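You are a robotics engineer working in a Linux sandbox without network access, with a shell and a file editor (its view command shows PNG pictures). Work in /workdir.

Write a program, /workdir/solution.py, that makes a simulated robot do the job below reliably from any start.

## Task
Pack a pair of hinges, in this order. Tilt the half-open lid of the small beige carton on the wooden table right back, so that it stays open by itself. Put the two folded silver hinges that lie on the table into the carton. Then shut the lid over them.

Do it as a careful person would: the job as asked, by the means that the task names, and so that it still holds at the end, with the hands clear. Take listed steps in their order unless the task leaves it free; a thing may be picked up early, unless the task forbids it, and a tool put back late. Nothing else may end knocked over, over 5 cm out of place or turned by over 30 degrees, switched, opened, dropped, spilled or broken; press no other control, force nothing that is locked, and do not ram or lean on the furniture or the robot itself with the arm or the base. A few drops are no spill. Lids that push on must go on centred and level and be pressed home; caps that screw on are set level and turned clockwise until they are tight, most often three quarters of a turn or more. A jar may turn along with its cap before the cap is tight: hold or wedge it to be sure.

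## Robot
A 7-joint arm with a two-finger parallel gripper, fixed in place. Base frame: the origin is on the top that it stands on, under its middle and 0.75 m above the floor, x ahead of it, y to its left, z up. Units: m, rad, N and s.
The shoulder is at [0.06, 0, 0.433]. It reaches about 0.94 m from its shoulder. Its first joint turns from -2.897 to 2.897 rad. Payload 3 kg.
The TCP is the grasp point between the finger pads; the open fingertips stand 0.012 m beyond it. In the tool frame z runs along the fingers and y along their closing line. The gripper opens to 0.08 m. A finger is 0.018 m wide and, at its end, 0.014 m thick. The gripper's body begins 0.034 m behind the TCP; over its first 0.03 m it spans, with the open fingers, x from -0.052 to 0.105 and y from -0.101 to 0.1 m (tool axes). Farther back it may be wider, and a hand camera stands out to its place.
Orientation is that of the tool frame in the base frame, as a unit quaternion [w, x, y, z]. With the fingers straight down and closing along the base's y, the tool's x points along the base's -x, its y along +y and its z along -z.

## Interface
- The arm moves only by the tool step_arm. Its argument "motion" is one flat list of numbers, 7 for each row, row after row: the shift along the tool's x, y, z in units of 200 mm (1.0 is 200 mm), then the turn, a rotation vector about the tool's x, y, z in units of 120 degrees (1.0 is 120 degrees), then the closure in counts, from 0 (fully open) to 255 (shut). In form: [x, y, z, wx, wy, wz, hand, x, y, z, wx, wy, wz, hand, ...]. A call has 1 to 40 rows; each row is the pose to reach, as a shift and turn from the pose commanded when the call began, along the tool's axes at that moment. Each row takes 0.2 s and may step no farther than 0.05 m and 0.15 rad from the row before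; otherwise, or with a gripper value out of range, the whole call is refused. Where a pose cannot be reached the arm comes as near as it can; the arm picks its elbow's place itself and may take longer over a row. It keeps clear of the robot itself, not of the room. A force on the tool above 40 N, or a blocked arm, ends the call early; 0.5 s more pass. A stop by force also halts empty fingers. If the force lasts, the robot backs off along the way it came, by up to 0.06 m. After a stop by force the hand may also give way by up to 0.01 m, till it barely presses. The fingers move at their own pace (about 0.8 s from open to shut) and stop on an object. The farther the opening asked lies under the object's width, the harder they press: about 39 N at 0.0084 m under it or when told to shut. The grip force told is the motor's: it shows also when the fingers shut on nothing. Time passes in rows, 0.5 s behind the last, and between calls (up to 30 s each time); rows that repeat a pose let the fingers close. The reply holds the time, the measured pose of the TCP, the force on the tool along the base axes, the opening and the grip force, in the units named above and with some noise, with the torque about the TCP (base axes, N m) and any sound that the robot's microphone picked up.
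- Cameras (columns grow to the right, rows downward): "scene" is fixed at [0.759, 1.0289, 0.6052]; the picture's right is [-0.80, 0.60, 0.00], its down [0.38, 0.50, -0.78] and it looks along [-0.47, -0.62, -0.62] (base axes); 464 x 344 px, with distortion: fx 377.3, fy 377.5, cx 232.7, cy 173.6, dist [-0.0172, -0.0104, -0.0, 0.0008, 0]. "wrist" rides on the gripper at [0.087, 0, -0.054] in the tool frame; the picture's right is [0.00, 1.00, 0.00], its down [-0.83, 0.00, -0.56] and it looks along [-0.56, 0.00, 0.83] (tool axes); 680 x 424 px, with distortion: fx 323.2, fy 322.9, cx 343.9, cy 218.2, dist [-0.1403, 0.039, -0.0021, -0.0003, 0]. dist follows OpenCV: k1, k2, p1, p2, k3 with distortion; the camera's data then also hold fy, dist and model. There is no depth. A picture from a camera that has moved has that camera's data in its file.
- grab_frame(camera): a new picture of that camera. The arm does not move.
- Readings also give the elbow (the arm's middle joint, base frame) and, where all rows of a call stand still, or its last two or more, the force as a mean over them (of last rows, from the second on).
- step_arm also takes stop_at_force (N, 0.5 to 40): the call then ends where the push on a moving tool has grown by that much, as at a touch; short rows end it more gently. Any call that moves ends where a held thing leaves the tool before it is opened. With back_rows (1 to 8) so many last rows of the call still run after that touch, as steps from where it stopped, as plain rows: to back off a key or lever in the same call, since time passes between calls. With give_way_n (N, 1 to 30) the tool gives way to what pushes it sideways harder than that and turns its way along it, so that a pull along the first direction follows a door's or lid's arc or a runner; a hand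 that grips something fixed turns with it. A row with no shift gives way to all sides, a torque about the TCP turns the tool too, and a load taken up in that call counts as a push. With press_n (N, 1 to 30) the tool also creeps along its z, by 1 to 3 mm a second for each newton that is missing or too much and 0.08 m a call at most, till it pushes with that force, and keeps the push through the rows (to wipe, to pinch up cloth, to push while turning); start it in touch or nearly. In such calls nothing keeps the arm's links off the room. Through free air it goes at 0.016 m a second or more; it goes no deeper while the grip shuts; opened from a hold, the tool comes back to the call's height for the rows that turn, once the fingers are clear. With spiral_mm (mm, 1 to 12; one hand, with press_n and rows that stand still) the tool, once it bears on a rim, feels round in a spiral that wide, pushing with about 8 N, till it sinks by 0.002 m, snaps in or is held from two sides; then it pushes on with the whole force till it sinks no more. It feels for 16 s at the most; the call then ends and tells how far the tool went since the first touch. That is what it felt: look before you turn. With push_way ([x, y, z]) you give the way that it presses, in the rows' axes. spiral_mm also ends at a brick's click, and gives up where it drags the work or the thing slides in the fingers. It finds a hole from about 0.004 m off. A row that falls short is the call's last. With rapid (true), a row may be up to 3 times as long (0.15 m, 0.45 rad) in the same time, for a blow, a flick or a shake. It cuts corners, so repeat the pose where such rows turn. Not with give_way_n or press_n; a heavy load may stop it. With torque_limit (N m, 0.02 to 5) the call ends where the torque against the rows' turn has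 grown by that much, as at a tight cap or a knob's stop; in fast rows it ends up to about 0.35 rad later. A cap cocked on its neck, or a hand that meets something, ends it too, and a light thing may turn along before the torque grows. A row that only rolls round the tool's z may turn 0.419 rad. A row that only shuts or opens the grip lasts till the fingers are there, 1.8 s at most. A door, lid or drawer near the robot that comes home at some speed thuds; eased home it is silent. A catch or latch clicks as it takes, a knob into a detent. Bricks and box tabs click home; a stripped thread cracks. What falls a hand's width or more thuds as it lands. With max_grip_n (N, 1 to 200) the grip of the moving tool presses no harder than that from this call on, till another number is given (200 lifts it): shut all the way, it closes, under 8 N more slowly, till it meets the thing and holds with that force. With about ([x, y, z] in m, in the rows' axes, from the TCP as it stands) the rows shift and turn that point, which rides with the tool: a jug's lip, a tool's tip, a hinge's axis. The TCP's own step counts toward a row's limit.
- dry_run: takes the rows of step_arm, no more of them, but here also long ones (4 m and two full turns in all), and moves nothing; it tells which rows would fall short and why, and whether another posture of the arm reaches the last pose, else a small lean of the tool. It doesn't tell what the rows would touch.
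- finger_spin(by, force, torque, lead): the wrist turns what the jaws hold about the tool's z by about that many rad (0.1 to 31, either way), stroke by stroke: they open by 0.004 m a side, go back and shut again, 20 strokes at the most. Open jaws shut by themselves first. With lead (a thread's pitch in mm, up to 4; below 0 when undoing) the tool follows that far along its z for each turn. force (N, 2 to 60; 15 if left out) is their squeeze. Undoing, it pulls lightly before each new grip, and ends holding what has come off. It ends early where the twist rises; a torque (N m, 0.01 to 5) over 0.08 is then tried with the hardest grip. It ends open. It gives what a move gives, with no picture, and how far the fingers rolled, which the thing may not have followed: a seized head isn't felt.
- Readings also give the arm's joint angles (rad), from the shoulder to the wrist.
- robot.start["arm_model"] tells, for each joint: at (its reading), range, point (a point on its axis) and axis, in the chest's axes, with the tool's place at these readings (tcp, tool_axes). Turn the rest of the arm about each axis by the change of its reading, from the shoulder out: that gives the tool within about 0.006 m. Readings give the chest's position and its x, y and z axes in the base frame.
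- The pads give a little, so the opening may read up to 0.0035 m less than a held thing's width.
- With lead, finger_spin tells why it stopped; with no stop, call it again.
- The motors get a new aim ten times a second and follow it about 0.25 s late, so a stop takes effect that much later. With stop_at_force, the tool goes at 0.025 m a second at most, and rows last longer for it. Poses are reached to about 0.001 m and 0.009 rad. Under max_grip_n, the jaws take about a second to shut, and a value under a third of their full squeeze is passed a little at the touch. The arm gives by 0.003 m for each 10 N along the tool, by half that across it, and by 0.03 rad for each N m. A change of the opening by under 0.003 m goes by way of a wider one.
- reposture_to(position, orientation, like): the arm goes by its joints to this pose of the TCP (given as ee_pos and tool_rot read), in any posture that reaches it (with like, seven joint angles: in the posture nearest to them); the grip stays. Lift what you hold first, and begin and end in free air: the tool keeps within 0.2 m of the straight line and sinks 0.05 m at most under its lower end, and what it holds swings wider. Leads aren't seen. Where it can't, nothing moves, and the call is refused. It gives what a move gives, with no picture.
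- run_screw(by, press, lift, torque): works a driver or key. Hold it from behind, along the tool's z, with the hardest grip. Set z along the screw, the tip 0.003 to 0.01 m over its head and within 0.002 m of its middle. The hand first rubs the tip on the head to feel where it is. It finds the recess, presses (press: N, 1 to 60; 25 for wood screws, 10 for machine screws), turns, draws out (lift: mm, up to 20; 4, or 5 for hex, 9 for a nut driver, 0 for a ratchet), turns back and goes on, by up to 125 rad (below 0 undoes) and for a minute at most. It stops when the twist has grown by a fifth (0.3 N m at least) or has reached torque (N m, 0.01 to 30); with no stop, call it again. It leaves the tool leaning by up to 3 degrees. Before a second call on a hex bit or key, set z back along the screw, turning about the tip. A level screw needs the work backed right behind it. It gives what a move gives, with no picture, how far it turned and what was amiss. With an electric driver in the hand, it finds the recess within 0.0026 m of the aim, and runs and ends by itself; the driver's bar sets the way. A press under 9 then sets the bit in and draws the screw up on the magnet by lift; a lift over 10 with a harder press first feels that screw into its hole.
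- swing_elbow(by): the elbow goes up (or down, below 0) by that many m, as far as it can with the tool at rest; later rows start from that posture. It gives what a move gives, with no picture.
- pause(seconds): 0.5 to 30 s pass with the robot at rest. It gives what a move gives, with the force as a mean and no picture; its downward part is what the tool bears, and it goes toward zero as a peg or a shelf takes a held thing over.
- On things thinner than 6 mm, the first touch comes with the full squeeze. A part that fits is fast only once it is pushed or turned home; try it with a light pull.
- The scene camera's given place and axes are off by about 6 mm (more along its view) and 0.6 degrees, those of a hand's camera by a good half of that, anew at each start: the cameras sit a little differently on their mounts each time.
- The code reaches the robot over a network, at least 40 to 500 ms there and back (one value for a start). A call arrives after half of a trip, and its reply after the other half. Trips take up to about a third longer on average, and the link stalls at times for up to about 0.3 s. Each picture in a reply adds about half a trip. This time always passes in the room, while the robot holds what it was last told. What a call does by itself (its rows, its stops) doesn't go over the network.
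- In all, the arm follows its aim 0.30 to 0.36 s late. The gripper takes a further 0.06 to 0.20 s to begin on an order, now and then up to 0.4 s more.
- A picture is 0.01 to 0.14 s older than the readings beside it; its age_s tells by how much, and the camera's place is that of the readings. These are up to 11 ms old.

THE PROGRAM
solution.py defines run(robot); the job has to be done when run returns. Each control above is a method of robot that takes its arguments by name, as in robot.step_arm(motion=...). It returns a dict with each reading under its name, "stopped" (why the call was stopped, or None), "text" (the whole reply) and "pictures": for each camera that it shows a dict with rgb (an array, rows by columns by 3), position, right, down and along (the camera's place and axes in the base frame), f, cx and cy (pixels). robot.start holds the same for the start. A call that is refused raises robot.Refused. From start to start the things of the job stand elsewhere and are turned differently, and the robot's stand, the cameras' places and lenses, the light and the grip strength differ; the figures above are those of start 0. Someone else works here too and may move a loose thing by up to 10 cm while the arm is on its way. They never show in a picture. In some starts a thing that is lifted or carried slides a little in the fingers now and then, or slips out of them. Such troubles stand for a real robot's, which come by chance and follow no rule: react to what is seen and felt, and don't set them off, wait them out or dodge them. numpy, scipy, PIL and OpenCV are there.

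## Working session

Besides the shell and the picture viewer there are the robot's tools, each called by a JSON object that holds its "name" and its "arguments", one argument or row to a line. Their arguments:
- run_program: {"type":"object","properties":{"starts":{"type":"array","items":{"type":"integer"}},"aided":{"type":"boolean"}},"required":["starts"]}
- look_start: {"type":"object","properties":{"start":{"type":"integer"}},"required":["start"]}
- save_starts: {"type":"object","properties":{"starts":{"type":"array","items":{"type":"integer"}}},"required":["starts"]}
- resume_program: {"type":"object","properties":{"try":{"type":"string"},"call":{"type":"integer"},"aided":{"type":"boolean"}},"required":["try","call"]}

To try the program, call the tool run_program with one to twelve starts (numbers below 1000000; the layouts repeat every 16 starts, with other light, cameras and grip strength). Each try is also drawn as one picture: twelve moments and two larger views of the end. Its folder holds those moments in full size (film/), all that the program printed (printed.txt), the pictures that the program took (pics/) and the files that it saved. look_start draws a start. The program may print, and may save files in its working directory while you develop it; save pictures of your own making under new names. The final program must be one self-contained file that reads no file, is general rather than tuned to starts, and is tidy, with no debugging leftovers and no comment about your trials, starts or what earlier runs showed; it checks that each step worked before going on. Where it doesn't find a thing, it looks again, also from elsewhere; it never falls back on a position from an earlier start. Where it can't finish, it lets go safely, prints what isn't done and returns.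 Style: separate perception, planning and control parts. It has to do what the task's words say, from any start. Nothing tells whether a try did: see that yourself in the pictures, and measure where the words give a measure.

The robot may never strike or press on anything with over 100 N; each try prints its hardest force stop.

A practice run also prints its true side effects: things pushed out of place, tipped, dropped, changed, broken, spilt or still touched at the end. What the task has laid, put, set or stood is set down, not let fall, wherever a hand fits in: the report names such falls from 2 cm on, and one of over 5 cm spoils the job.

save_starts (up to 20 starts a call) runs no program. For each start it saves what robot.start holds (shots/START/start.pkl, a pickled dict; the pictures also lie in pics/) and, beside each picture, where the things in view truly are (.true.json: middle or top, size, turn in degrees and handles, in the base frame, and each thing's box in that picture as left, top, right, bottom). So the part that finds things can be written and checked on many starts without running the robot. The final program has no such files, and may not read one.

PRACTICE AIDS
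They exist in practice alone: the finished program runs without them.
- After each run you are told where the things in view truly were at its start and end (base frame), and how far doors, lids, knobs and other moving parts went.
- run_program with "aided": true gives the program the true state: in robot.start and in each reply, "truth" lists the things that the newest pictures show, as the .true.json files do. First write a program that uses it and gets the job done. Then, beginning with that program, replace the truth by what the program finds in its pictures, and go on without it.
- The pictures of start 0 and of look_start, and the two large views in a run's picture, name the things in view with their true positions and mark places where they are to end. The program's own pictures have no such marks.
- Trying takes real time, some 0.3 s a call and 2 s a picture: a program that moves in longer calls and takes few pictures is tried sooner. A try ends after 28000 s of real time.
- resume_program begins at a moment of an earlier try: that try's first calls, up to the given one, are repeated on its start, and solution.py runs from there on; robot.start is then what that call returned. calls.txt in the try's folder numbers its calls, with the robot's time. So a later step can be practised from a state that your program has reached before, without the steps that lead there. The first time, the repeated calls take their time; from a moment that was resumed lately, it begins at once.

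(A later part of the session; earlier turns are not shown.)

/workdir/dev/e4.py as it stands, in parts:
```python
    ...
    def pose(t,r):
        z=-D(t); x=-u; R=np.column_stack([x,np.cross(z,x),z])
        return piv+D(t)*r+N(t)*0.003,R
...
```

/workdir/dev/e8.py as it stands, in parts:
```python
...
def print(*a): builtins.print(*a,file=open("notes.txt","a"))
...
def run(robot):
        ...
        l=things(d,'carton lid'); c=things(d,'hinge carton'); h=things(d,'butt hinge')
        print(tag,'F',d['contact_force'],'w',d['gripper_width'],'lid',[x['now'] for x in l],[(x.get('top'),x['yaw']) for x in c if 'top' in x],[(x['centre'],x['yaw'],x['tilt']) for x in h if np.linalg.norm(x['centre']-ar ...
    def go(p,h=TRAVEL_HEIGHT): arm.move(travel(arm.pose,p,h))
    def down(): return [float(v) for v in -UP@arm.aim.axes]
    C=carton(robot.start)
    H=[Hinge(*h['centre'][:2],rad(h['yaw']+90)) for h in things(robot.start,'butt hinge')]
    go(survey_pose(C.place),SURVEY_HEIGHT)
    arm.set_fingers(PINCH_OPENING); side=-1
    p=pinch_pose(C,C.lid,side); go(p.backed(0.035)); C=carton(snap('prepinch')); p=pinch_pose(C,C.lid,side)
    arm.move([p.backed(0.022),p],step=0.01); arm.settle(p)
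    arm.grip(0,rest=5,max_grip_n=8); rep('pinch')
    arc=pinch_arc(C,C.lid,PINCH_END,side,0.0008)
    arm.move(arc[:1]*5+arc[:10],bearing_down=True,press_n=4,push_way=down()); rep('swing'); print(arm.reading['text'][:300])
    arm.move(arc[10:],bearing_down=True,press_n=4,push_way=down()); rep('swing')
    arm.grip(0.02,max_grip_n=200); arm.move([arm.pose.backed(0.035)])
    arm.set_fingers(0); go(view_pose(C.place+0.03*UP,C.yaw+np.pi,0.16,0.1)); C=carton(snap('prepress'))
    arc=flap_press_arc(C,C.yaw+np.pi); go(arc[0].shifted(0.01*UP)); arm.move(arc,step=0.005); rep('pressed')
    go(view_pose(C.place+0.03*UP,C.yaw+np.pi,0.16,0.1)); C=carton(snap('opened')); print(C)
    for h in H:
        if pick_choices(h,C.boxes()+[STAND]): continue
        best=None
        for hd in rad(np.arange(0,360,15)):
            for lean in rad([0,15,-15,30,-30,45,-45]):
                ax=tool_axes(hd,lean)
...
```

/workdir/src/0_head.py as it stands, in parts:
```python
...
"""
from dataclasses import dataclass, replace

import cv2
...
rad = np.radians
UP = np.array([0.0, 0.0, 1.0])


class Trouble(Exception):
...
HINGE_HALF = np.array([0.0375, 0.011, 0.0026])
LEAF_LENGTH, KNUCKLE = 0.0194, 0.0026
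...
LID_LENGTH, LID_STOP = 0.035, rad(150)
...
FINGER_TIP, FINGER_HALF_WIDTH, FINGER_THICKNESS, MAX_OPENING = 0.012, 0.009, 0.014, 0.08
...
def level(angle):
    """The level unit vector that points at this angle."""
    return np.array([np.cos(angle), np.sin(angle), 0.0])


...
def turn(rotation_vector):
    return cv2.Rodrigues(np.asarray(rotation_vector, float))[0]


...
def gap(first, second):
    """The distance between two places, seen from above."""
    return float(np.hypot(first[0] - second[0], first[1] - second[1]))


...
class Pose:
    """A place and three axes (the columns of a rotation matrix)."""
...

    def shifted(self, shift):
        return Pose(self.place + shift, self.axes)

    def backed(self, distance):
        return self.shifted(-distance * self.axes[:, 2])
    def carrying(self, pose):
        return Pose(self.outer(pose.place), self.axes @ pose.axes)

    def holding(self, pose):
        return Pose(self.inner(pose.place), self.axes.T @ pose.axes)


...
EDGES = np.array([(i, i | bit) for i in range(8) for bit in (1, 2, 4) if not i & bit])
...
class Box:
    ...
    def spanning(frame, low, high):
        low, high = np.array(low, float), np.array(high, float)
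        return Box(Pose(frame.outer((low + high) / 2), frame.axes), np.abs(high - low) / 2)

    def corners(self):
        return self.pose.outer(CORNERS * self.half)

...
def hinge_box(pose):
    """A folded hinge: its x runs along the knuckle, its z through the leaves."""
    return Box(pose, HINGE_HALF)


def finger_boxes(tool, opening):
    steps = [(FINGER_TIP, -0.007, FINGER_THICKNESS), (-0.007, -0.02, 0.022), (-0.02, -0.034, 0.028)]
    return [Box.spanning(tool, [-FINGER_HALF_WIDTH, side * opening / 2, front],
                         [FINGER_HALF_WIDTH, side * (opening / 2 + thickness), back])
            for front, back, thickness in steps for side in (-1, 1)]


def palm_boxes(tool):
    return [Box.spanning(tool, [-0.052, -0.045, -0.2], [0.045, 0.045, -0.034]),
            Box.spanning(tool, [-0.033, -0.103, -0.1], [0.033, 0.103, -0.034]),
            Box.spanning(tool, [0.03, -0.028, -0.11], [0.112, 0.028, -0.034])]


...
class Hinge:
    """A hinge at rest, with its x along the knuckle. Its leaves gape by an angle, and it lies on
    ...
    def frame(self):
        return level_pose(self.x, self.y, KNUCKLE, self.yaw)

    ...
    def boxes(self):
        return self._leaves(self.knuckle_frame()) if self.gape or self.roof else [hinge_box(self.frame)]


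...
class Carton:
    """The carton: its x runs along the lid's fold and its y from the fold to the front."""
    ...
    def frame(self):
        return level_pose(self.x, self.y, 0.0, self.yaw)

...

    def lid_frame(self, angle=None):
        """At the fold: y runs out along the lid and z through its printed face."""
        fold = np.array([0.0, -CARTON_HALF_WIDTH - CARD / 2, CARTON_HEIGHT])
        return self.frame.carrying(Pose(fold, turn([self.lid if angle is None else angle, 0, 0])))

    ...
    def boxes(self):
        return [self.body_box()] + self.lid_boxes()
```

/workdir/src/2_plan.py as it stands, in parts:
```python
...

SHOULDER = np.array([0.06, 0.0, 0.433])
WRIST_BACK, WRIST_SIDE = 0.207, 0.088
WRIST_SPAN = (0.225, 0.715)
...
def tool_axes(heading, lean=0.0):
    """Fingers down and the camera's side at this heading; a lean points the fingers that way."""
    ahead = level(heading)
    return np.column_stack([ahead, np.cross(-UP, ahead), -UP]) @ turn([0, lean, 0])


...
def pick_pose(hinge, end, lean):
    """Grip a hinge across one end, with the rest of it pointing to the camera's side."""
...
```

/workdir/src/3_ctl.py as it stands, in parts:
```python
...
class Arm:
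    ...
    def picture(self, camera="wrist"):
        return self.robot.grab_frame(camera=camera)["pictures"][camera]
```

```bash
cd /workdir && for s in 9 8 5; do echo == $s; cut -c1-260 runs/011_start$s/notes.txt; done
```

```text
== 9
pinch F [0.4, -0.3, -1.1] w 0.0087 lid [65.2] [([0.566, 0.495, 0.001], -135.0)] [] [0. 0. 0.]
swing F [-0.1, -1.3, 6.8] w 0.0087 lid [85.0] [([0.567, 0.496, 0.002], -135.0)] [] [ 1.8  0.3 -0.4]
time: 17.0
ee_pos: [0.5794, 0.4847, 0.0558]
tool_rot: [0.0, -0.383, 0.924, 0.004]
contact_force: [-0.1, -1.3, 6.8]
torque: [-0.07, -0.03, 0.04]
gripper_width: 0.0087
gripper_force: 9.1
joint angles: [0.552, 1.1, 0.246, 1.381, -0.333, 0.7, 0.134]
elbow: [0.3193, 0.184, 0.5035]
joints allow a turn abo
swing F [0.8, 0.1, 3.4] w 0.0088 lid [121.5] [([0.566, 0.496, 0.001], -135.0)] [] [ 1.4  0.3 -0.9]
pressed F [0.3, -0.3, 0.0] w 0.0 lid [150.0] [([0.56, 0.501, 0.003], -134.0)] [] [0. 0. 0.]
Carton(x=0.56, y=0.502, yaw=np.float64(0.8028514559173914), lid=np.float64(2.6179938779914944))
drag Hinge(x=0.65, y=0.57, yaw=np.float64(2.827433388230814), gape=0.0, roof=False) None None
== 8
pinch F [-0.4, 0.3, 0.5] w 0.0082 lid [65.1] [([0.46, 0.389, 0.001], -135.0)] [] [0.  0.1 0. ]
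swing F [-0.1, -0.3, 5.7] w 0.0082 lid [89.0] [([0.46, 0.389, 0.001], -135.0)] [] [0.4 0.6 1. ]
time: 19.2
ee_pos: [0.472, 0.379, 0.0572]
tool_rot: [0.0, -0.385, 0.923, 0.003]
contact_force: [-0.1, -0.3, 5.7]
torque: [0.01, -0.03, 0.01]
gripper_width: 0.0082
gripper_force: 22.7
joint angles: [0.569, 0.77, 0.14, 2.068, -0.293, 0.321, 0.155]
elbow: [0.2894, 0.1583, 0.6057]
joints allow a turn ab
swing F [1.5, 1.0, 3.4] w 0.0082 lid [120.8] [([0.459, 0.389, 0.001], -134.0)] [] [-0.   0.2  0.5]
pressed F [0.8, -0.8, 0.0] w 0.0 lid [150.0] [([0.457, 0.39, 0.001], -135.0)] [] [0. 0. 0.]
Carton(x=0.458, y=0.39, yaw=np.float64(0.7853981633974483), lid=np.float64(2.6179938779914944))
== 5
pinch F [-0.2, -0.2, 0.1] w 0.0084 lid [65.4] [([0.424, 0.353, 0.001], -135.0)] [([0.488, 0.308, 0.003], -37.0, 0)] [0.  0.1 0. ]
swing F [-0.6, 0.1, 6.9] w 0.0084 lid [89.1] [([0.425, 0.354, 0.001], -135.0)] [([0.488, 0.308, 0.003], -37.0, 0)] [ 0.5  0.6 -0.1]
time: 19.8
ee_pos: [0.4361, 0.344, 0.0561]
tool_rot: [0.0, -0.383, 0.924, 0.004]
contact_force: [-0.6, 0.1, 6.9]
torque: [-0.07, 0.0, 0.01]
gripper_width: 0.0084
gripper_force: 12.4
joint angles: [0.571, 0.702, 0.115, 2.243, -0.325, 0.208, 0.19]
elbow: [0.2794, 0.1524, 0.6239]
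joints allow a turn ab
swing F [0.7, -0.1, 4.1] w 0.0085 lid [122.4] [([0.424, 0.353, 0.001], -135.0)] [([0.488, 0.308, 0.003], -37.0, 0)] [ 1.  -0.4 -0.8]
pressed F [0.8, 1.1, 0.7] w 0.0 lid [150.0] [([0.424, 0.355, 0.002], -135.0)] [([0.488, 0.308, 0.003], -37.0, 0)] [0. 0. 0.]
Carton(x=0.425, y=0.355, yaw=np.float64(0.7853981633974483), lid=np.float64(2.6179938779914944))
drag Hinge(x=0.488, y=0.308, yaw=np.float64(0.9250245035569946), gape=0.0, roof=False) [135.  15.] 0.011684521680219016
near F [0.8, 0.2, 0.0] w 0.0 lid [150.0] [([0.424, 0.355, 0.001], -135.0)] [([0.488, 0.308, 0.003], -37.0, 0)] [0. 0. 0.]
on F [-0.4, -0.5, 3.6] w 0.0 lid [150.0] [([0.424, 0.355, 0.001], -135.0)] [([0.488, 0.308, 0.003], -37.0, 0)] [0.5 0.5 0.5]
dragged [0.523 0.273 0.   ] F [-2.0, 0.9, 4.4] w 0.0 lid [150.0] [([0.424, 0.355, 0.001], -135.0)] [([0.523, 0.274, 0.003], -37.0, 0)] [0.5 1.2 0.4]
```

```bash
cd /workdir && cat > dev/t6.py <<'E'
import pickle,cv2,numpy as np,glob
rows=[]
for r,ks in (('006_start3',(1,4)),('007_start4',(2,9)),('007_start7',(3,6)),('007_start15',(1,10)),('007_start5',(4,12))):
    L=pickle.load(open(f'runs/{r}/log.pkl','rb')); row=[]
    for k in ks:
        im=L[k]['pic']['rgb'][20:400,170:510]
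        l=np.log(cv2.GaussianBlur(im.astype(np.float32),(0,0),1.0)+8)
        y=l[...,1]-(l[...,0]+l[...,2])/2; g=l[...,2]-l[...,0]
        y=y-np.median(y); g=g-np.median(g)
        row+=[im,np.repeat(np.clip(128+y*1500,0,255).astype(np.uint8)[...,None],3,2),np.repeat(np.clip(128+g*400,0,255).astype(np.uint8)[...,None],3,2)]
    rows.append(np.hstack(row))
cv2.imwrite('dev/m.png',cv2.resize(np.vstack(rows),None,fx=0.75,fy=0.75,interpolation=cv2.INTER_AREA)[...,::-1])
E
python dev/t6.py
```

```text
(no output)
```

View /workdir/dev/m.png

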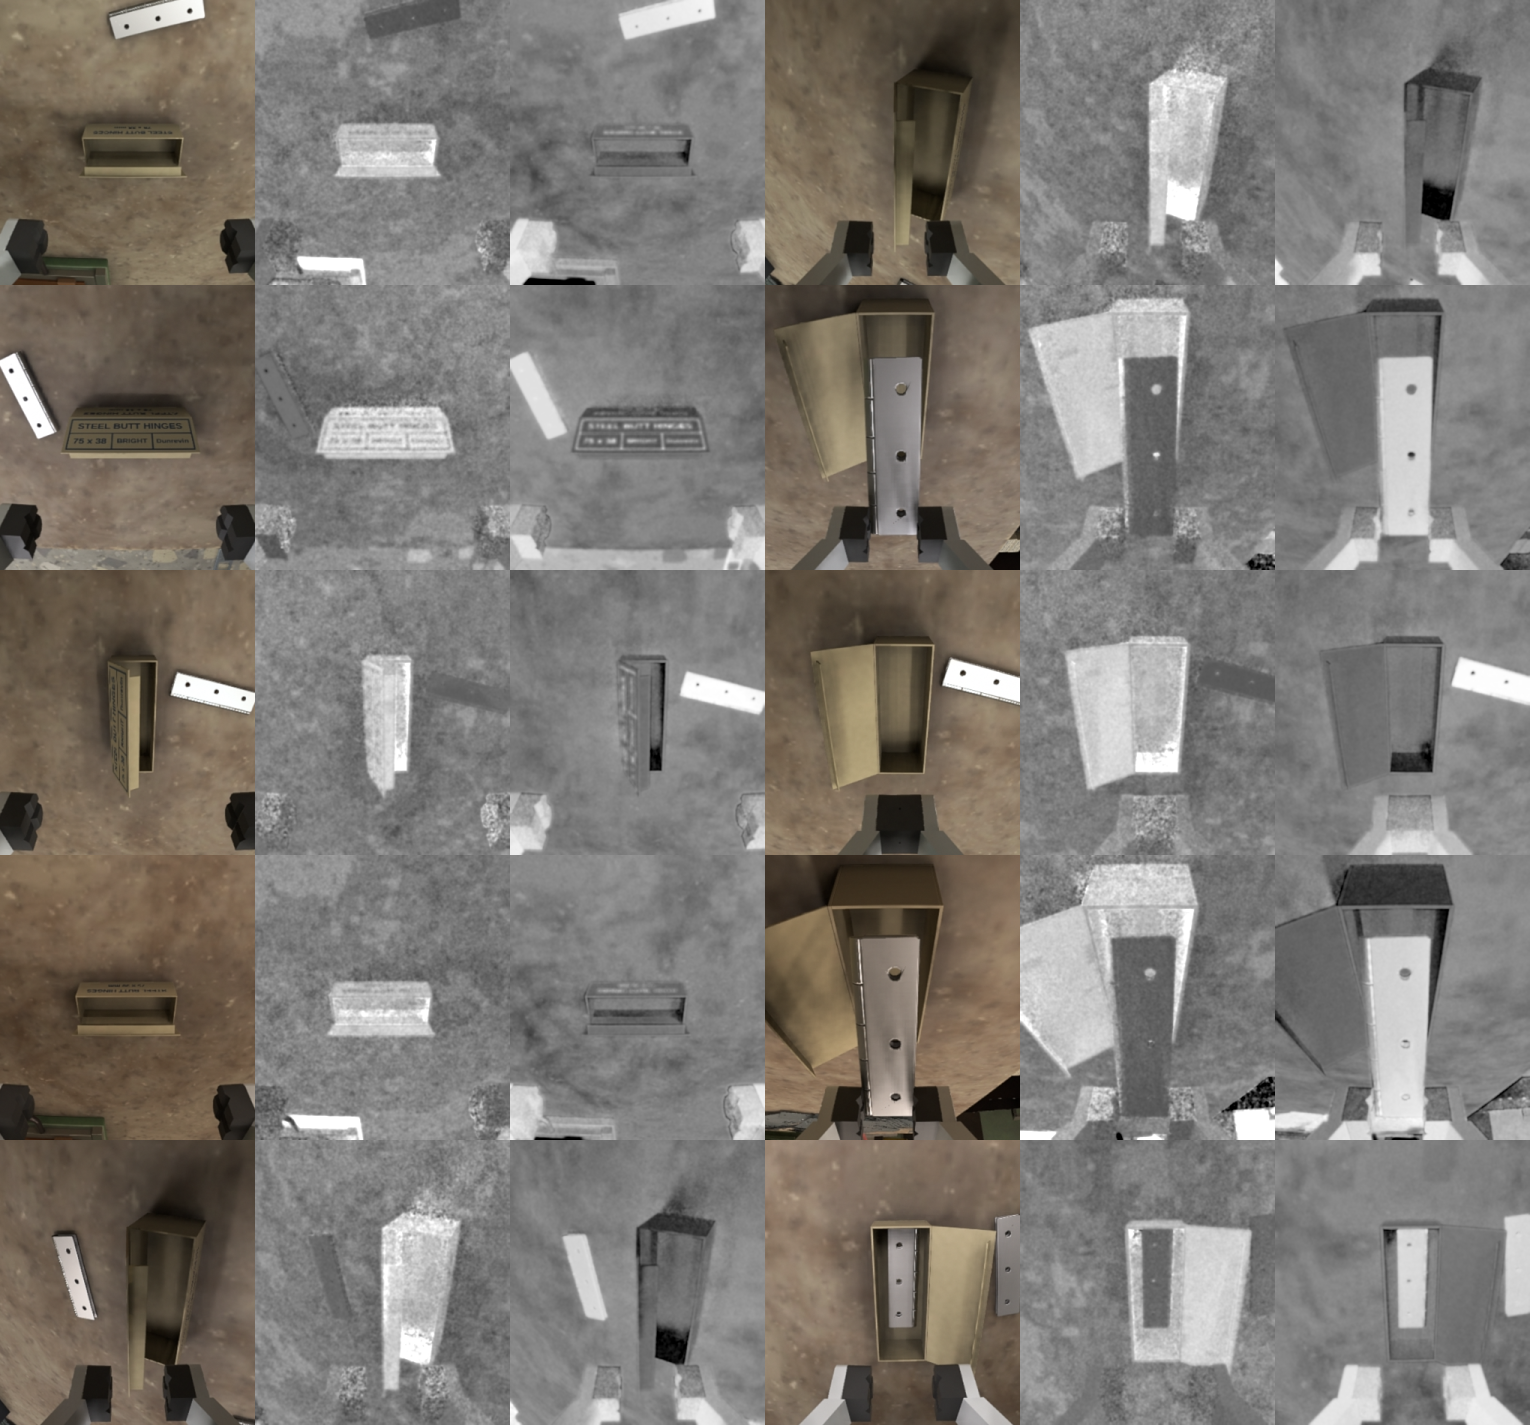

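```bash
cd /workdir && cat > src/1_perception.py <<'E'


# ======================================================================================
# Perception
# ======================================================================================

@dataclass(frozen=True)
class Tint:
    """A mix of log red, green and blue that doesn't change with the light's strength, and by how
    much the thing stands out from the wooden table in it."""
    mix: tuple
    contrast: float


STEEL = Tint((-1.0, 0.0, 1.0), 0.27)
BEIGE = Tint((-0.38, 1.0, -0.62), 0.075)
MOUNT_SPREAD = np.array([0.003, 0.003, 0.003, 0.006, 0.006, 0.006, 0.006])


class View:
    """A picture without its lens distortion, and the place that it was taken from."""

    def __init__(self, picture):
        rgb, pad = np.asarray(picture["rgb"], np.float32), 40
        self.given_focal = np.array([picture["f"], picture.get("fy", picture["f"])], float)
        self.middle = np.array([picture["cx"], picture["cy"]], float) + pad
        lens = np.array([[self.given_focal[0], 0, picture["cx"]], [0, self.given_focal[1], picture["cy"]], [0, 0, 1]])
        padded = lens + np.array([[0, 0, pad], [0, 0, pad], [0, 0, 0]])
        maps = cv2.initUndistortRectifyMap(lens, np.array(picture.get("dist", np.zeros(5)), float), None, padded,
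                                           (rgb.shape[1] + 2 * pad, rgb.shape[0] + 2 * pad), cv2.CV_32FC1)
        self.colour = cv2.remap(np.log(cv2.GaussianBlur(rgb, (0, 0), 0.8) + 8), *maps, cv2.INTER_LINEAR,
                                borderMode=cv2.BORDER_REPLICATE)
        self.seen = cv2.remap(np.ones(rgb.shape[:2], np.float32), *maps, cv2.INTER_LINEAR) > 0.99
        axes = np.column_stack([picture["right"], picture["down"], picture["along"]])
        self.given = Pose(np.array(picture["position"], float), Rotation.from_matrix(axes).as_matrix())
        self.correct(np.zeros(7))

    def correct(self, mount):
        """Allow for how the camera sits: a shift, a turn and a change of its focal length."""
        self.eye = self.given.carrying(Pose(mount[:3], turn(mount[3:6])))
        self.focal = self.given_focal * (1 + mount[6])

    def project(self, points):
        local = self.eye.inner(points)
        return self.middle + self.focal * local[..., :2] / np.maximum(local[..., 2:], 0.005)

    def on_table(self, pixels):
        rays = np.column_stack([(pixels - self.middle) / self.focal, np.ones(len(pixels))]) @ self.eye.axes.T
        return self.eye.place - rays * self.eye.place[2] / rays[:, 2:]

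    def silhouette(self, boxes, window=None):
        """How much of each pixel of the window the boxes cover."""
        rows, columns = window or (slice(0, self.seen.shape[0]), slice(0, self.seen.shape[1]))
        mask = np.zeros((rows.stop - rows.start, columns.stop - columns.start), np.uint8)
        for box in boxes:
            pixels = self.project(box.corners()) - (columns.start, rows.start)
            cv2.fillConvexPoly(mask, cv2.convexHull(np.round(pixels * 16).astype(np.int32)), 255, cv2.LINE_AA, 4)
        return mask.astype(np.float32) / 255

    def without(self, boxes):
        """This view with what the boxes cover taken as not seen."""
        view = copy(self)
        view.seen = self.seen & (self.silhouette(boxes) == 0)
        return view

    def tint(self, tint):
        return self.colour @ np.array(tint.mix, np.float32)

    def from_above(self, image, centre, reach, pitch):
        """The image laid out on the table's plane, which of it was seen, and where each pixel lies."""
        line = np.arange(-reach, reach, pitch)
        places = np.stack([*np.meshgrid(centre[0] + line, centre[1] + line), np.zeros((len(line),) * 2)], -1)
        pixels = self.project(places).astype(np.float32)
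        seen = cv2.remap(self.seen.astype(np.float32), pixels, None, cv2.INTER_LINEAR) > 0.99
        return cv2.remap(image, pixels, None, cv2.INTER_LINEAR), seen, places


def grain_matches(first, second, search, half=20):
    """Pairs of places at which two plans of the table show the same patch of grain."""
    (a, seen_a, places), (b, seen_b, _) = first, second
    border, pitch, pairs = half + search, places[0, 1, 0] - places[0, 0, 0], []
    for row, column in product(range(border, len(a) - border, 24), repeat=2):
        patch = np.s_[row - half:row + half + 1, column - half:column + half + 1]
        if seen_a[patch].all() and seen_b[patch].all():
            around = b[row - border:row + border + 1, column - border:column + border + 1]
            likeness = cv2.matchTemplate(around, a[patch], cv2.TM_CCOEFF_NORMED)
            _, best, _, (x, y) = cv2.minMaxLoc(likeness)
            if best > 0.7 and 0 < min(x, y) and max(x, y) < 2 * search:
                low, high = likeness[[y, y - 1], [x - 1, x]], likeness[[y, y + 1], [x + 1, x]]
                shift = np.array([x, y]) - search + (low - high) / (2 * (low + high - 2 * best) - 1e-9)
                pairs.append((places[row, column], places[row, column] + pitch * np.append(shift, 0)))
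    return np.array(pairs).reshape(-1, 2, 3)


def mount_error(views, centre):
    """How the hand's camera really sits: so that the table's grain lies alike in all views."""
    def plan(view):
        shade, seen, places = view.from_above(view.colour.mean(-1), centre, 0.2, 0.0007)
        grain = cv2.GaussianBlur(shade, (0, 0), 1.0) - cv2.GaussianBlur(shade, (0, 0), 6)
        return np.clip(grain, -0.08, 0.08), seen, places

    def misfits(mount, matches):
        for view in views:
            view.correct(mount)
        apart = [(a.on_table(in_a) - b.on_table(in_b))[:, :2].ravel() for a, b, in_a, in_b in matches]
        return np.concatenate([1000 * part for part in apart] + [0.2 * mount / MOUNT_SPREAD])

    mount = np.zeros(7)
    for search, scatter in ((20, 1.0), (5, 0.3)):
        misfits(mount, [])
        matches = []
        for (a, plan_a), (b, plan_b) in combinations([(view, plan(view)) for view in views], 2):
            pairs = grain_matches(plan_a, plan_b, search)
            matches.append((a, b, a.project(pairs[:, 0]), b.project(pairs[:, 1])))
        mount = least_squares(misfits, mount, args=(matches,), loss="cauchy", f_scale=scatter, x_scale=0.003).x
    return mount if np.all(np.abs(mount) < 4 * MOUNT_SPREAD) else np.zeros(7)


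class Patch:
    """The part of a view round a thing, with each pixel's evidence for it from -1 to 1."""

    def __init__(self, view, tint, boxes, margin):
        grown = [box.grown(margin) for box in boxes]
        pixels = view.project(np.vstack([box.corners() for box in grown]))
        size = np.array(view.seen.shape[::-1])
        low = np.clip(pixels.min(0), 0, size - 1).astype(int)
        high = np.clip(pixels.max(0), low + 1, size).astype(int)
        self.view, self.window = view, np.s_[low[1]:high[1], low[0]:high[0]]
        self.seen = view.seen[self.window]
        values = view.tint(tint)[self.window]
        around = self.seen & (view.silhouette([box.grown(0.003) for box in boxes], self.window) == 0)
        table = np.median(values[around]) if around.any() else np.inf
        self.evidence = (np.clip(2 * (values - table) / tint.contrast - 1, -1, 1) * self.seen).astype(np.float32)
        self.unit = (np.linalg.norm(boxes[0].pose.place - view.eye.place) / view.focal[0]) ** 2

    def score(self, boxes):
        """The area that speaks for the boxes, less the area that speaks against them."""
        return float(np.vdot(self.view.silhouette(boxes, self.window), self.evidence)) * self.unit

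    def agreement(self, boxes):
        """From 0 to 1: how well the thing fills the boxes' outline and stops at it."""
        inside = self.view.silhouette(boxes, self.window) > 0.5
        near = self.view.silhouette([box.grown(0.005) for box in boxes], self.window) > 0.5
        found = self.evidence > 0
        if (inside & self.seen).sum() < max(20, 0.3 * self.view.silhouette(boxes).sum()):
            return 0.0
        return (inside & found).sum() / ((inside & self.seen) | (near & found)).sum()


def best_fit(patches, shape, starts, steps):
    """The numbers for which shape(numbers) gives the boxes that fit the patches best."""
    def cost(scaled):
        return -1e6 * sum(patch.score(shape(scaled * steps)) for patch in patches)

    def descend(scaled, size, tries):
        simplex = np.vstack([scaled, scaled + size * np.eye(len(scaled))])
        return minimize(cost, scaled, method="Nelder-Mead",
                        options=dict(initial_simplex=simplex, xatol=0.01, fatol=0.05, maxfev=tries))

    steps = np.array(steps)
    best = min((descend(np.array(start) / steps, 1.0, 120) for start in starts), key=lambda fit: fit.fun)
    best = descend(descend(best.x, -0.5, 200).x, 0.2, 200)
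    return best.x * steps, -best.fun / 1e6


def blobs(view, tint, lengths, widths):
    """(x, y, yaw) of the oblong spots of this tint, as if they lay on the table; the boldest first."""
    pitch = 0.002
    centre = view.on_table(view.middle[None])[0]
    values, seen, places = view.from_above(view.tint(tint), centre, min(0.8, 1.4 * view.eye.place[2]), pitch)
    if not seen.any():
        return []
    values = cv2.GaussianBlur(np.where(seen, values, np.median(values[seen])), (0, 0), 1.2)
    disc = cv2.getStructuringElement(cv2.MORPH_ELLIPSE, (int(widths[1] / pitch) | 1,) * 2)
    ground = cv2.morphologyEx(cv2.GaussianBlur(values, (0, 0), 2.5), cv2.MORPH_OPEN, disc)
    bold = (values - ground) / tint.contrast
    spots = []
    for threshold in (0.55, 0.8):
        mask = cv2.morphologyEx((bold > threshold).astype(np.uint8), cv2.MORPH_OPEN, np.ones((4, 4), np.uint8))
        for contour in cv2.findContours(mask, cv2.RETR_EXTERNAL, cv2.CHAIN_APPROX_SIMPLE)[0]:
            middle, sides, angle = cv2.minAreaRect(contour)
            width, length = pitch * (np.sort(sides) + 1)
            filled = cv2.contourArea(contour) / max(1.0, sides[0] * sides[1])
            place = places[0, 0, :2] + pitch * np.array(middle)
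            if (lengths[0] < length < lengths[1] and widths[0] < width < widths[1] and filled > 0.6
                    and gap(place, SHOULDER) < 1.05 and all(gap(place, spot[1:]) > 0.015 for spot in spots)):
                spots.append((-filled, *place, rad(angle + (90 if sides[0] < sides[1] else 0))))
    return [spot[1:] for spot in sorted(spots)]


def fit_carton(views, guesses, lid_known=False):
    """The carton near one of the guesses that fits the views best, and its worst agreement."""
    def carton(numbers):
        return Carton(*numbers[:3], guesses[0].lid if lid_known else np.clip(numbers[3], 0, LID_STOP + rad(4)))

    count = 3 if lid_known else 4
    patches = [Patch(view, BEIGE, guesses[0].boxes(), 0.03) for view in views]
    numbers, _ = best_fit(patches, lambda numbers: carton(numbers).boxes(),
                          [astuple(guess)[:count] for guess in guesses], [0.004, 0.004, 0.06, 0.15][:count])
    return carton(numbers), min(patch.agreement(carton(numbers).boxes()) for patch in patches)


def carton_guesses(x, y, yaw):
    """Either side may be the front, and the lid may stand at any angle."""
    return [Carton(x, y, yaw + flip, lid).shifted(0.015 * (lid > np.pi / 2) * level(yaw + flip + np.pi / 2))
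            for lid in rad([65, 10, 140]) for flip in (0, np.pi)]


def carton_spots(view):
    return blobs(view, BEIGE, (0.075, 0.15), (0.024, 0.095))


def hinge_spots(view):
    return blobs(view, STEEL, (0.055, 0.105), (0.012, 0.055))


def fit_hinge(views, guess, may_gape=False):
    """The hinge near the guess that fits the views best, and its worst agreement."""
    patches = [Patch(view, STEEL, guess.boxes(), 0.022) for view in views]
    start, steps = [guess.x, guess.y, guess.yaw], [0.003, 0.003, 0.06]
    start, score = best_fit(patches, lambda numbers: Hinge(*numbers).boxes(), [start], steps)
    fits = [(1.02 * score, Hinge(*start))]
    for roof, flips in ((False, (0, np.pi)), (True, (0,))) if may_gape else ():
        def hinge(numbers):
            return Hinge(*numbers[:3], np.clip(numbers[3], 0, np.pi), roof)

        starts = [[*start[:2], start[2] + flip, gape] for flip in flips for gape in rad([35, 90, 150])]
        numbers, score = best_fit(patches, lambda numbers: hinge(numbers).boxes(), starts, steps + [0.3])
        fits.append((score, hinge(numbers)))
    best = max(fits, key=lambda fit: fit[0])[1]
    return best, min(patch.agreement(best.boxes()) for patch in patches)


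def fit_held(view, tool, held):
    """Where the hinge now sits between the fingers, in the tool's frame, and its agreement."""
    def slid(numbers):
        return Pose(np.array([numbers[0], held.place[1], numbers[1]]), turn([0, numbers[2], 0]) @ held.axes)

    def shape(numbers):
        return [hinge_box(tool.carrying(slid(numbers)))]

    heel = held.outer([FINGER_HALF_WIDTH - HINGE_HALF[0], 0, 0])
    starts = [[*(heel + turn([0, pitch, 0]) @ (held.place - heel))[::2], pitch] for pitch in rad([0, -15, -35])]
    patch = Patch(view, STEEL, shape(starts[0]), 0.02)
    numbers, _ = best_fit([patch], shape, starts, [0.003, 0.003, 0.08])
    return slid(numbers), patch.agreement(shape(numbers))
E
python - <<'E'
s=open('/workdir/src/0_head.py').read()
s=s.replace("from dataclasses import dataclass, replace\n","from copy import copy\nfrom dataclasses import astuple, dataclass, replace\nfrom itertools import combinations, product\n")
s=s.replace('''    def corners(self):''','''    def grown(self, margin):
        return Box(self.pose, self.half + margin)

    def corners(self):''')
s=s.replace('''    def lid_frame(self, angle=None):''','''    def shifted(self, shift):
        return replace(self, x=self.x + shift[0], y=self.y + shift[1])

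    def lid_frame(self, angle=None):''')
s=s.replace('''def palm_boxes(tool):''','''def finger_shades(tool, opening):
    """Boxes that cover all that the hand's camera sees of the fingers and their links."""
    links = [Box.spanning(tool, [-0.012, side * (opening / 2 + inner), front], [0.013, side * (opening / 2 + outer), back])
             for inner, outer, front, back in ((0.002, 0.03, -0.008, -0.02), (0.005, 0.05, -0.018, -0.04))
             for side in (-1, 1)]
    return [box.grown(0.0012) for box in finger_boxes(tool, opening)] + links


def palm_boxes(tool):''')
s=s.replace("UP = np.array([0.0, 0.0, 1.0])\n","UP = np.array([0.0, 0.0, 1.0])\nSHOULDER = np.array([0.06, 0.0, 0.433])\n")
open('/workdir/src/0_head.py','w').write(s)
s=open('/workdir/src/2_plan.py').read()
s=s.replace("SHOULDER = np.array([0.06, 0.0, 0.433])\n","")
if not s.startswith('\n'): s='\n\n'+s
open('/workdir/src/2_plan.py','w').write(s)
s=open('/workdir/src/3_ctl.py').read()
if not s.startswith('\n'): s='\n\n'+s
open('/workdir/src/3_ctl.py','w').write(s)
E
cat > dev/lib.py <<'E'
import pickle,time,glob,sys
exec(''.join(open(f'/workdir/src/{f}').read() for f in ('0_head.py','1_perception.py','2_plan.py','3_ctl.py')))
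def things(d,name): return [t for t in d['truth'] if t['name']==name]
def tool_of(r):
    w,x,y,z=r['tool_rot']; return Pose(np.array(r['ee_pos'],float),Rotation.from_quat([x,y,z,w]).as_matrix())
def view_of(d,mount=None):
    v=View(d['pic'])
    if mount is not None: v.correct(mount)
    return v.without(finger_shades(tool_of(d['reading']),d['reading']['gripper_width']))
def true_carton(d):
    c=[t for t in things(d,'hinge carton') if 'top' in t]; l=things(d,'carton lid')
    if c and l: return Carton(c[0]['top'][0],c[0]['top'][1],rad(c[0]['yaw'])+np.pi,rad(l[0]['now']))
def wrap(a,p=2*np.pi): return (a+p/2)%p-p/2
def rgb_of(v): return np.clip(np.exp(v.colour)-8,0,255).astype(np.uint8)
def draw(im,v,boxes,col=(0,255,0)):
    for b in boxes:
        for a,c in v.project(b.corners())[EDGES]: cv2.line(im,tuple(np.round(a*16).astype(int)),tuple(np.round(c*16).astype(int)),col,1,cv2.LINE_AA,4)
def sheet(ims,nc,sc,out='/workdir/dev/m.png'):
    h=max(i.shape[0] for i in ims); w=max(i.shape[1] for i in ims)
    ims=[cv2.resize(cv2.copyMakeBorder(i,0,h-i.shape[0],0,w-i.shape[1],0),None,fx=sc,fy=sc,interpolation=cv2.INTER_AREA) for i in ims]
    while len(ims)%nc: ims.append(ims[0]*0)
    cv2.imwrite(out,np.vstack([np.hstack(ims[i:i+nc]) for i in range(0,len(ims),nc)])[...,::-1])
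RUNS=['006_start3']+['007_start%d'%s for s in (4,5,7,8,9,15)]
def load(r): return pickle.load(open(f'/workdir/runs/{r}/log.pkl','rb'))
E
cat > dev/t7.py <<'E'
exec(open('/workdir/dev/lib.py').read())
L=load('007_start4'); ims=[]
for k in (1,4,5,7,8,9):
    v=view_of(L[k]); im=rgb_of(v); im[~v.seen,2]=255; ims.append(im)
sheet(ims,3,0.6)
M={}
for r in RUNS:
    L=load(r); t=time.time(); V=[view_of(d) for d in L[:4]]; C=true_carton(L[1])
    M[r]=mount_error(V,C.place); print(r,np.round(M[r]*1000,1),'%.1fs'%(time.time()-t))
pickle.dump(M,open('/workdir/dev/mounts.pkl','wb'))
E
python dev/t7.py
```

```text
006_start3 [-1.6 -1.6 -2.6 -4.3 -0.3 -0.4  6.8] 2.4s
007_start4 [ 0.8 -1.2 -1.1 -4.3 -3.3 -8.3  5. ] 2.3s
007_start5 [-3.1 -2.  -1.   2.7  2.4  1.3  3.9] 2.3s
007_start7 [-1.9 -1.1  4.  -5.8  2.2 -2.9  5.1] 2.3s
007_start8 [ 0.3  0.4 -8.3 -5.6  1.8  1.8  2.5] 2.4s
007_start9 [ 0.8  2.5 -0.6 -2.   8.6  0.3  3.2] 5.6s
007_start15 [ 3.2 -3.7  1.7  3.3  2.3  3.2  4. ] 2.7s
```

View /workdir/dev/m.png

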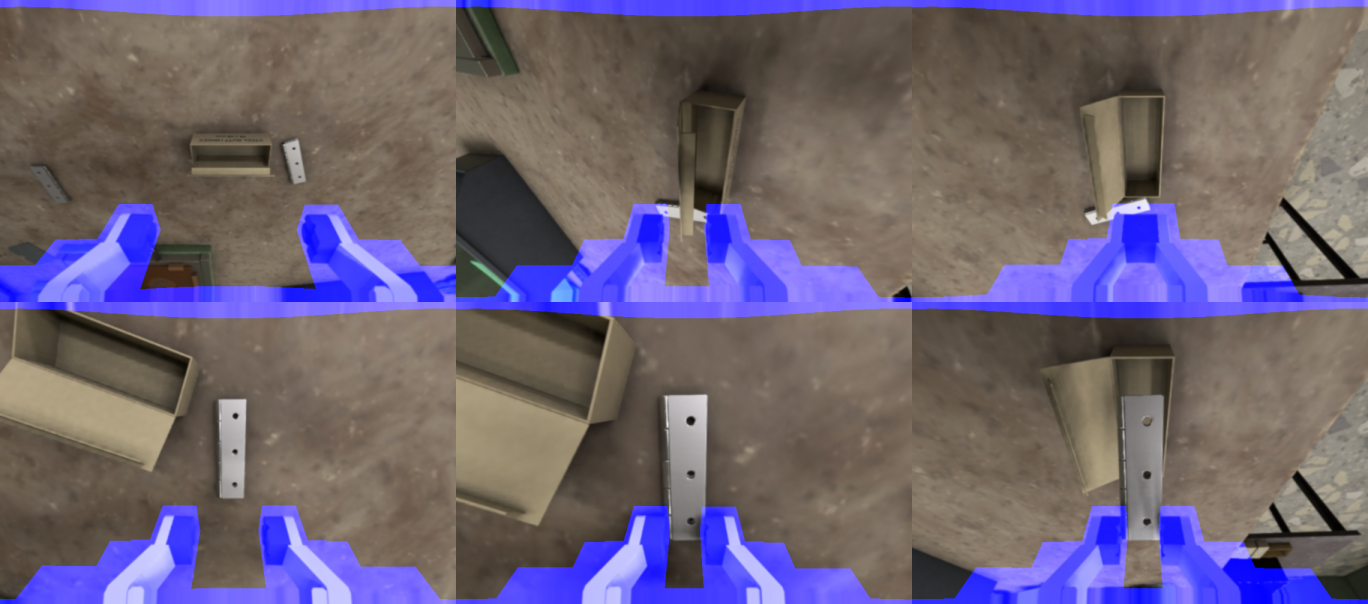

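```bash
cd /workdir && cat > dev/t8.py <<'E'
exec(open('/workdir/dev/lib.py').read())
M=pickle.load(open('/workdir/dev/mounts.pkl','rb')); rng=np.random.default_rng(0)
def err(c,T):
    e=T.frame.inner(c.place)*1000; return '%5.1f %5.1f yaw %5.1f lid %5.1f'%(e[0],e[1],np.degrees(wrap(c.yaw-T.yaw)),np.degrees(c.lid-T.lid))
for r in RUNS:
    L=load(r); V=[view_of(d,M[r]) for d in L]; T=true_carton(L[1]); t=time.time()
    sp=carton_spots(V[0]); s=min(sp,key=lambda s:gap(s,T.place))
    c,a=fit_carton(V[1:4],carton_guesses(*s)); print(r,'spots',len(sp),'%.0fmm'%(gap(s,T.place)*1000),'multi',err(c,T),'a %.2f %.1fs'%(a,time.time()-t))
    for d,v in zip(L,V):
        T=true_carton(d)
        if d['tag'] in('prepinch','prepress','opened','over','in','placed','preshut','shut') and T:
            g=Carton(T.x+rng.normal()*.003,T.y+rng.normal()*.003,T.yaw+rng.normal()*.04,np.clip(T.lid+rng.normal()*.1,0,LID_STOP)); known=False
            if d['tag'] in('over','in'):
                tool=tool_of(d['reading']); held=pick_pose(Hinge(0,0,0),1,rad(10)).holding(Pose(UP*KNUCKLE,tool_axes(0)))
                h,ah=fit_held(v,tool,held); v=v.without([hinge_box(tool.carrying(h)).grown(0.002)]); g=replace(g,lid=T.lid); known=True
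            if d['tag']=='placed': g=replace(g,lid=T.lid); known=True
            t=time.time(); c,a=fit_carton([v],[g],known); print('    %-9s'%d['tag'],err(c,T),'a %.2f %.1fs'%(a,time.time()-t))
E
python dev/t8.py
```

```text
006_start3 spots 2 15mm multi   0.3  -1.4 yaw   0.4 lid  -3.7 a 0.75 1.9s
    prepinch    0.8  -0.7 yaw  -0.3 lid  -1.5 a 0.83 0.2s
    prepress    1.3  -1.9 yaw  -0.0 lid  -7.2 a 0.88 0.2s
    opened      0.7  -2.0 yaw  -0.0 lid -14.2 a 0.88 0.2s
    over        0.0  -0.8 yaw   0.7 lid   0.0 a 0.81 0.2s
    in          0.2  -1.1 yaw   0.7 lid   0.0 a 0.90 0.3s
    placed     -0.0  -0.4 yaw   0.6 lid   0.0 a 0.63 0.2s
    over       -0.2  -0.4 yaw   0.7 lid   0.0 a 0.75 0.2s
    in          0.2  -1.2 yaw   1.4 lid   0.0 a 0.92 0.3s
    placed     -0.1  -0.8 yaw   0.5 lid   0.0 a 0.65 0.1s
    preshut     0.5  -1.4 yaw   0.7 lid   4.0 a 0.60 0.2s
    shut       -0.3  -0.8 yaw   0.8 lid   0.0 a 0.36 0.1s
    shut        1.4   0.5 yaw   1.0 lid  20.2 a 0.13 0.2s
007_start4 spots 1 13mm multi   0.5  -1.5 yaw   0.9 lid  -3.8 a 0.72 1.8s
    prepinch    1.3  -1.5 yaw   0.1 lid  -3.3 a 0.87 0.2s
    prepress    1.9  -1.4 yaw   0.9 lid  -6.5 a 0.86 0.2s
    opened      1.0  -1.2 yaw  -0.0 lid -10.2 a 0.90 0.2s
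    over        1.3  -0.1 yaw   0.9 lid   0.0 a 0.92 0.2s
    in          1.2   0.1 yaw   0.9 lid   0.0 a 0.92 0.3s
    placed      1.0   0.1 yaw   0.4 lid   0.0 a 0.64 0.2s
    over        1.2  -0.0 yaw   0.8 lid   0.0 a 0.82 0.2s
    in          1.0   0.2 yaw   1.4 lid   0.0 a 0.91 0.3s
    placed      0.9   0.0 yaw   0.5 lid   0.0 a 0.64 0.2s
    preshut    -0.6  -1.2 yaw   0.4 lid   4.0 a 0.58 0.2s
    shut        0.2  -0.7 yaw   0.7 lid   0.0 a 0.42 0.1s
    shut        1.0  -0.2 yaw   0.9 lid   0.0 a 0.34 0.2s
007_start5 spots 2 13mm multi   0.4  -0.0 yaw   0.1 lid  -3.7 a 0.76 1.6s
    prepinch    0.3   0.6 yaw  -0.2 lid  -1.9 a 0.85 0.2s
    prepress    0.4  -0.4 yaw   0.4 lid  -6.2 a 0.90 0.2s
    opened      0.3  -0.1 yaw  -0.3 lid -10.8 a 0.90 0.2s
    over       -0.5   1.2 yaw   0.7 lid   0.0 a 0.81 0.2s
    in         -0.1   1.1 yaw  -0.1 lid   0.0 a 0.88 0.2s
    placed     -0.2   1.0 yaw   0.4 lid   0.0 a 0.66 0.2s
    preshut    -0.1   0.3 yaw   0.2 lid   4.0 a 0.60 0.2s
    shut       -0.4   0.5 yaw   0.6 lid   0.0 a 0.41 0.2s
    shut        0.9   1.0 yaw   0.2 lid   0.0 a 0.20 0.1s
007_start7 spots 3 14mm multi  -0.1  -0.1 yaw   0.1 lid  -3.7 a 0.76 1.6s
    prepinch    0.2   0.2 yaw  -0.4 lid  -2.1 a 0.87 0.3s
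    prepress    1.0  -0.4 yaw   0.1 lid  -6.0 a 0.87 0.2s
    opened      0.1   1.4 yaw   0.2 lid   4.0 a 0.86 0.2s
    over        1.1   1.0 yaw  -0.4 lid   0.0 a 0.91 0.2s
    in          0.7   1.2 yaw  -0.2 lid   0.0 a 0.94 0.3s
    placed      0.9   1.1 yaw   0.5 lid   0.0 a 0.68 0.2s
    preshut    -0.4  -0.0 yaw   0.6 lid   4.0 a 0.61 0.3s
    shut       -0.8   0.7 yaw   1.1 lid   0.0 a 0.47 0.2s
    shut        0.5   0.9 yaw   0.8 lid   0.0 a 0.35 0.2s
007_start8 spots 2 14mm multi   0.4  -0.1 yaw   0.4 lid  -4.1 a 0.78 1.9s
    prepinch    0.4   0.3 yaw  -0.1 lid  -2.2 a 0.85 0.2s
    prepress    1.0  -1.8 yaw   0.3 lid  -5.1 a 0.89 0.2s
    opened      0.9  -1.3 yaw  -0.2 lid  -5.7 a 0.90 0.2s
007_start9 spots 1 12mm multi  -1.2  -0.4 yaw   0.2 lid  -3.5 a 0.76 1.7s
    prepinch   -1.3  -0.5 yaw  -0.3 lid  -2.2 a 0.84 0.2s
    prepress   -0.5   0.4 yaw   1.2 lid   0.2 a 0.85 0.2s
    opened     -0.2  -1.3 yaw   0.4 lid -23.1 a 0.59 0.2s
    preshut    -1.3  -1.0 yaw   0.4 lid  -1.3 a 0.60 0.2s
    shut       -1.6  -0.4 yaw   0.7 lid   0.0 a 0.43 0.1s
    shut       -0.6  -0.1 yaw   0.6 lid   0.0 a 0.27 0.2s
007_start15 spots 1 11mm multi  -0.4   0.6 yaw   0.1 lid  -3.3 a 0.75 1.4s
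    prepinch    0.2  -0.3 yaw  -0.5 lid  -3.9 a 0.88 0.2s
    prepress    0.4   0.1 yaw   0.1 lid  -5.8 a 0.86 0.2s
    opened      0.0   0.1 yaw  -0.6 lid -11.8 a 0.88 0.2s
    over        0.6   1.7 yaw   0.7 lid   0.0 a 0.92 0.2s
    in          0.3   2.3 yaw   1.4 lid   0.0 a 0.94 0.2s
    placed      0.5   1.6 yaw  -0.3 lid   0.0 a 0.69 0.1s
    over       -1.1   1.4 yaw   0.3 lid   0.0 a 0.78 0.2s
    in         -0.7   0.6 yaw   0.5 lid   0.0 a 0.93 0.3s
    placed     -1.1   1.4 yaw  -0.4 lid   0.0 a 0.62 0.2s
    preshut    -0.3   0.3 yaw  -0.7 lid   4.0 a 0.58 0.3s
    shut       -0.6   1.1 yaw   0.4 lid   0.0 a 0.49 0.1s
    shut       -0.0   1.8 yaw   0.7 lid   0.0 a 0.35 0.1s
```

```bash
cd /workdir && cat > dev/t9.py <<'E'
exec(open('/workdir/dev/lib.py').read())
M=pickle.load(open('/workdir/dev/mounts.pkl','rb'))
r='007_start4'; L=load(r); ims=[]
for k in (1,2,3,6,len(L)-3,len(L)-2):
    d=L[k]; v=view_of(d,M[r]); T=true_carton(d); c,a=fit_carton([v],[T],True)
    p=Patch(v,BEIGE,c.boxes(),0.01); S=3.0 if k<6 else 2.0
    im=rgb_of(v); e=np.zeros(v.seen.shape,np.float32); e[p.window]=p.evidence; e=np.repeat((e*127+128).astype(np.uint8)[...,None],3,2)
    ctr=v.project(np.vstack([b.corners() for b in c.boxes()])).mean(0); w=copy(v); w.focal=v.focal*S; w.middle=(v.middle-ctr)*S+250
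    A=np.array([[S,0,250-ctr[0]*S],[0,S,250-ctr[1]*S]])
    for j in (np.clip(im*1.5,0,255).astype(np.uint8),e):
        j=cv2.warpAffine(j,A,(500,500)); draw(j,w,c.boxes(),(0,200,255)); ims.append(j)
sheet(ims,4,0.8)
E
python dev/t9.py
```

```text
(no output)
```

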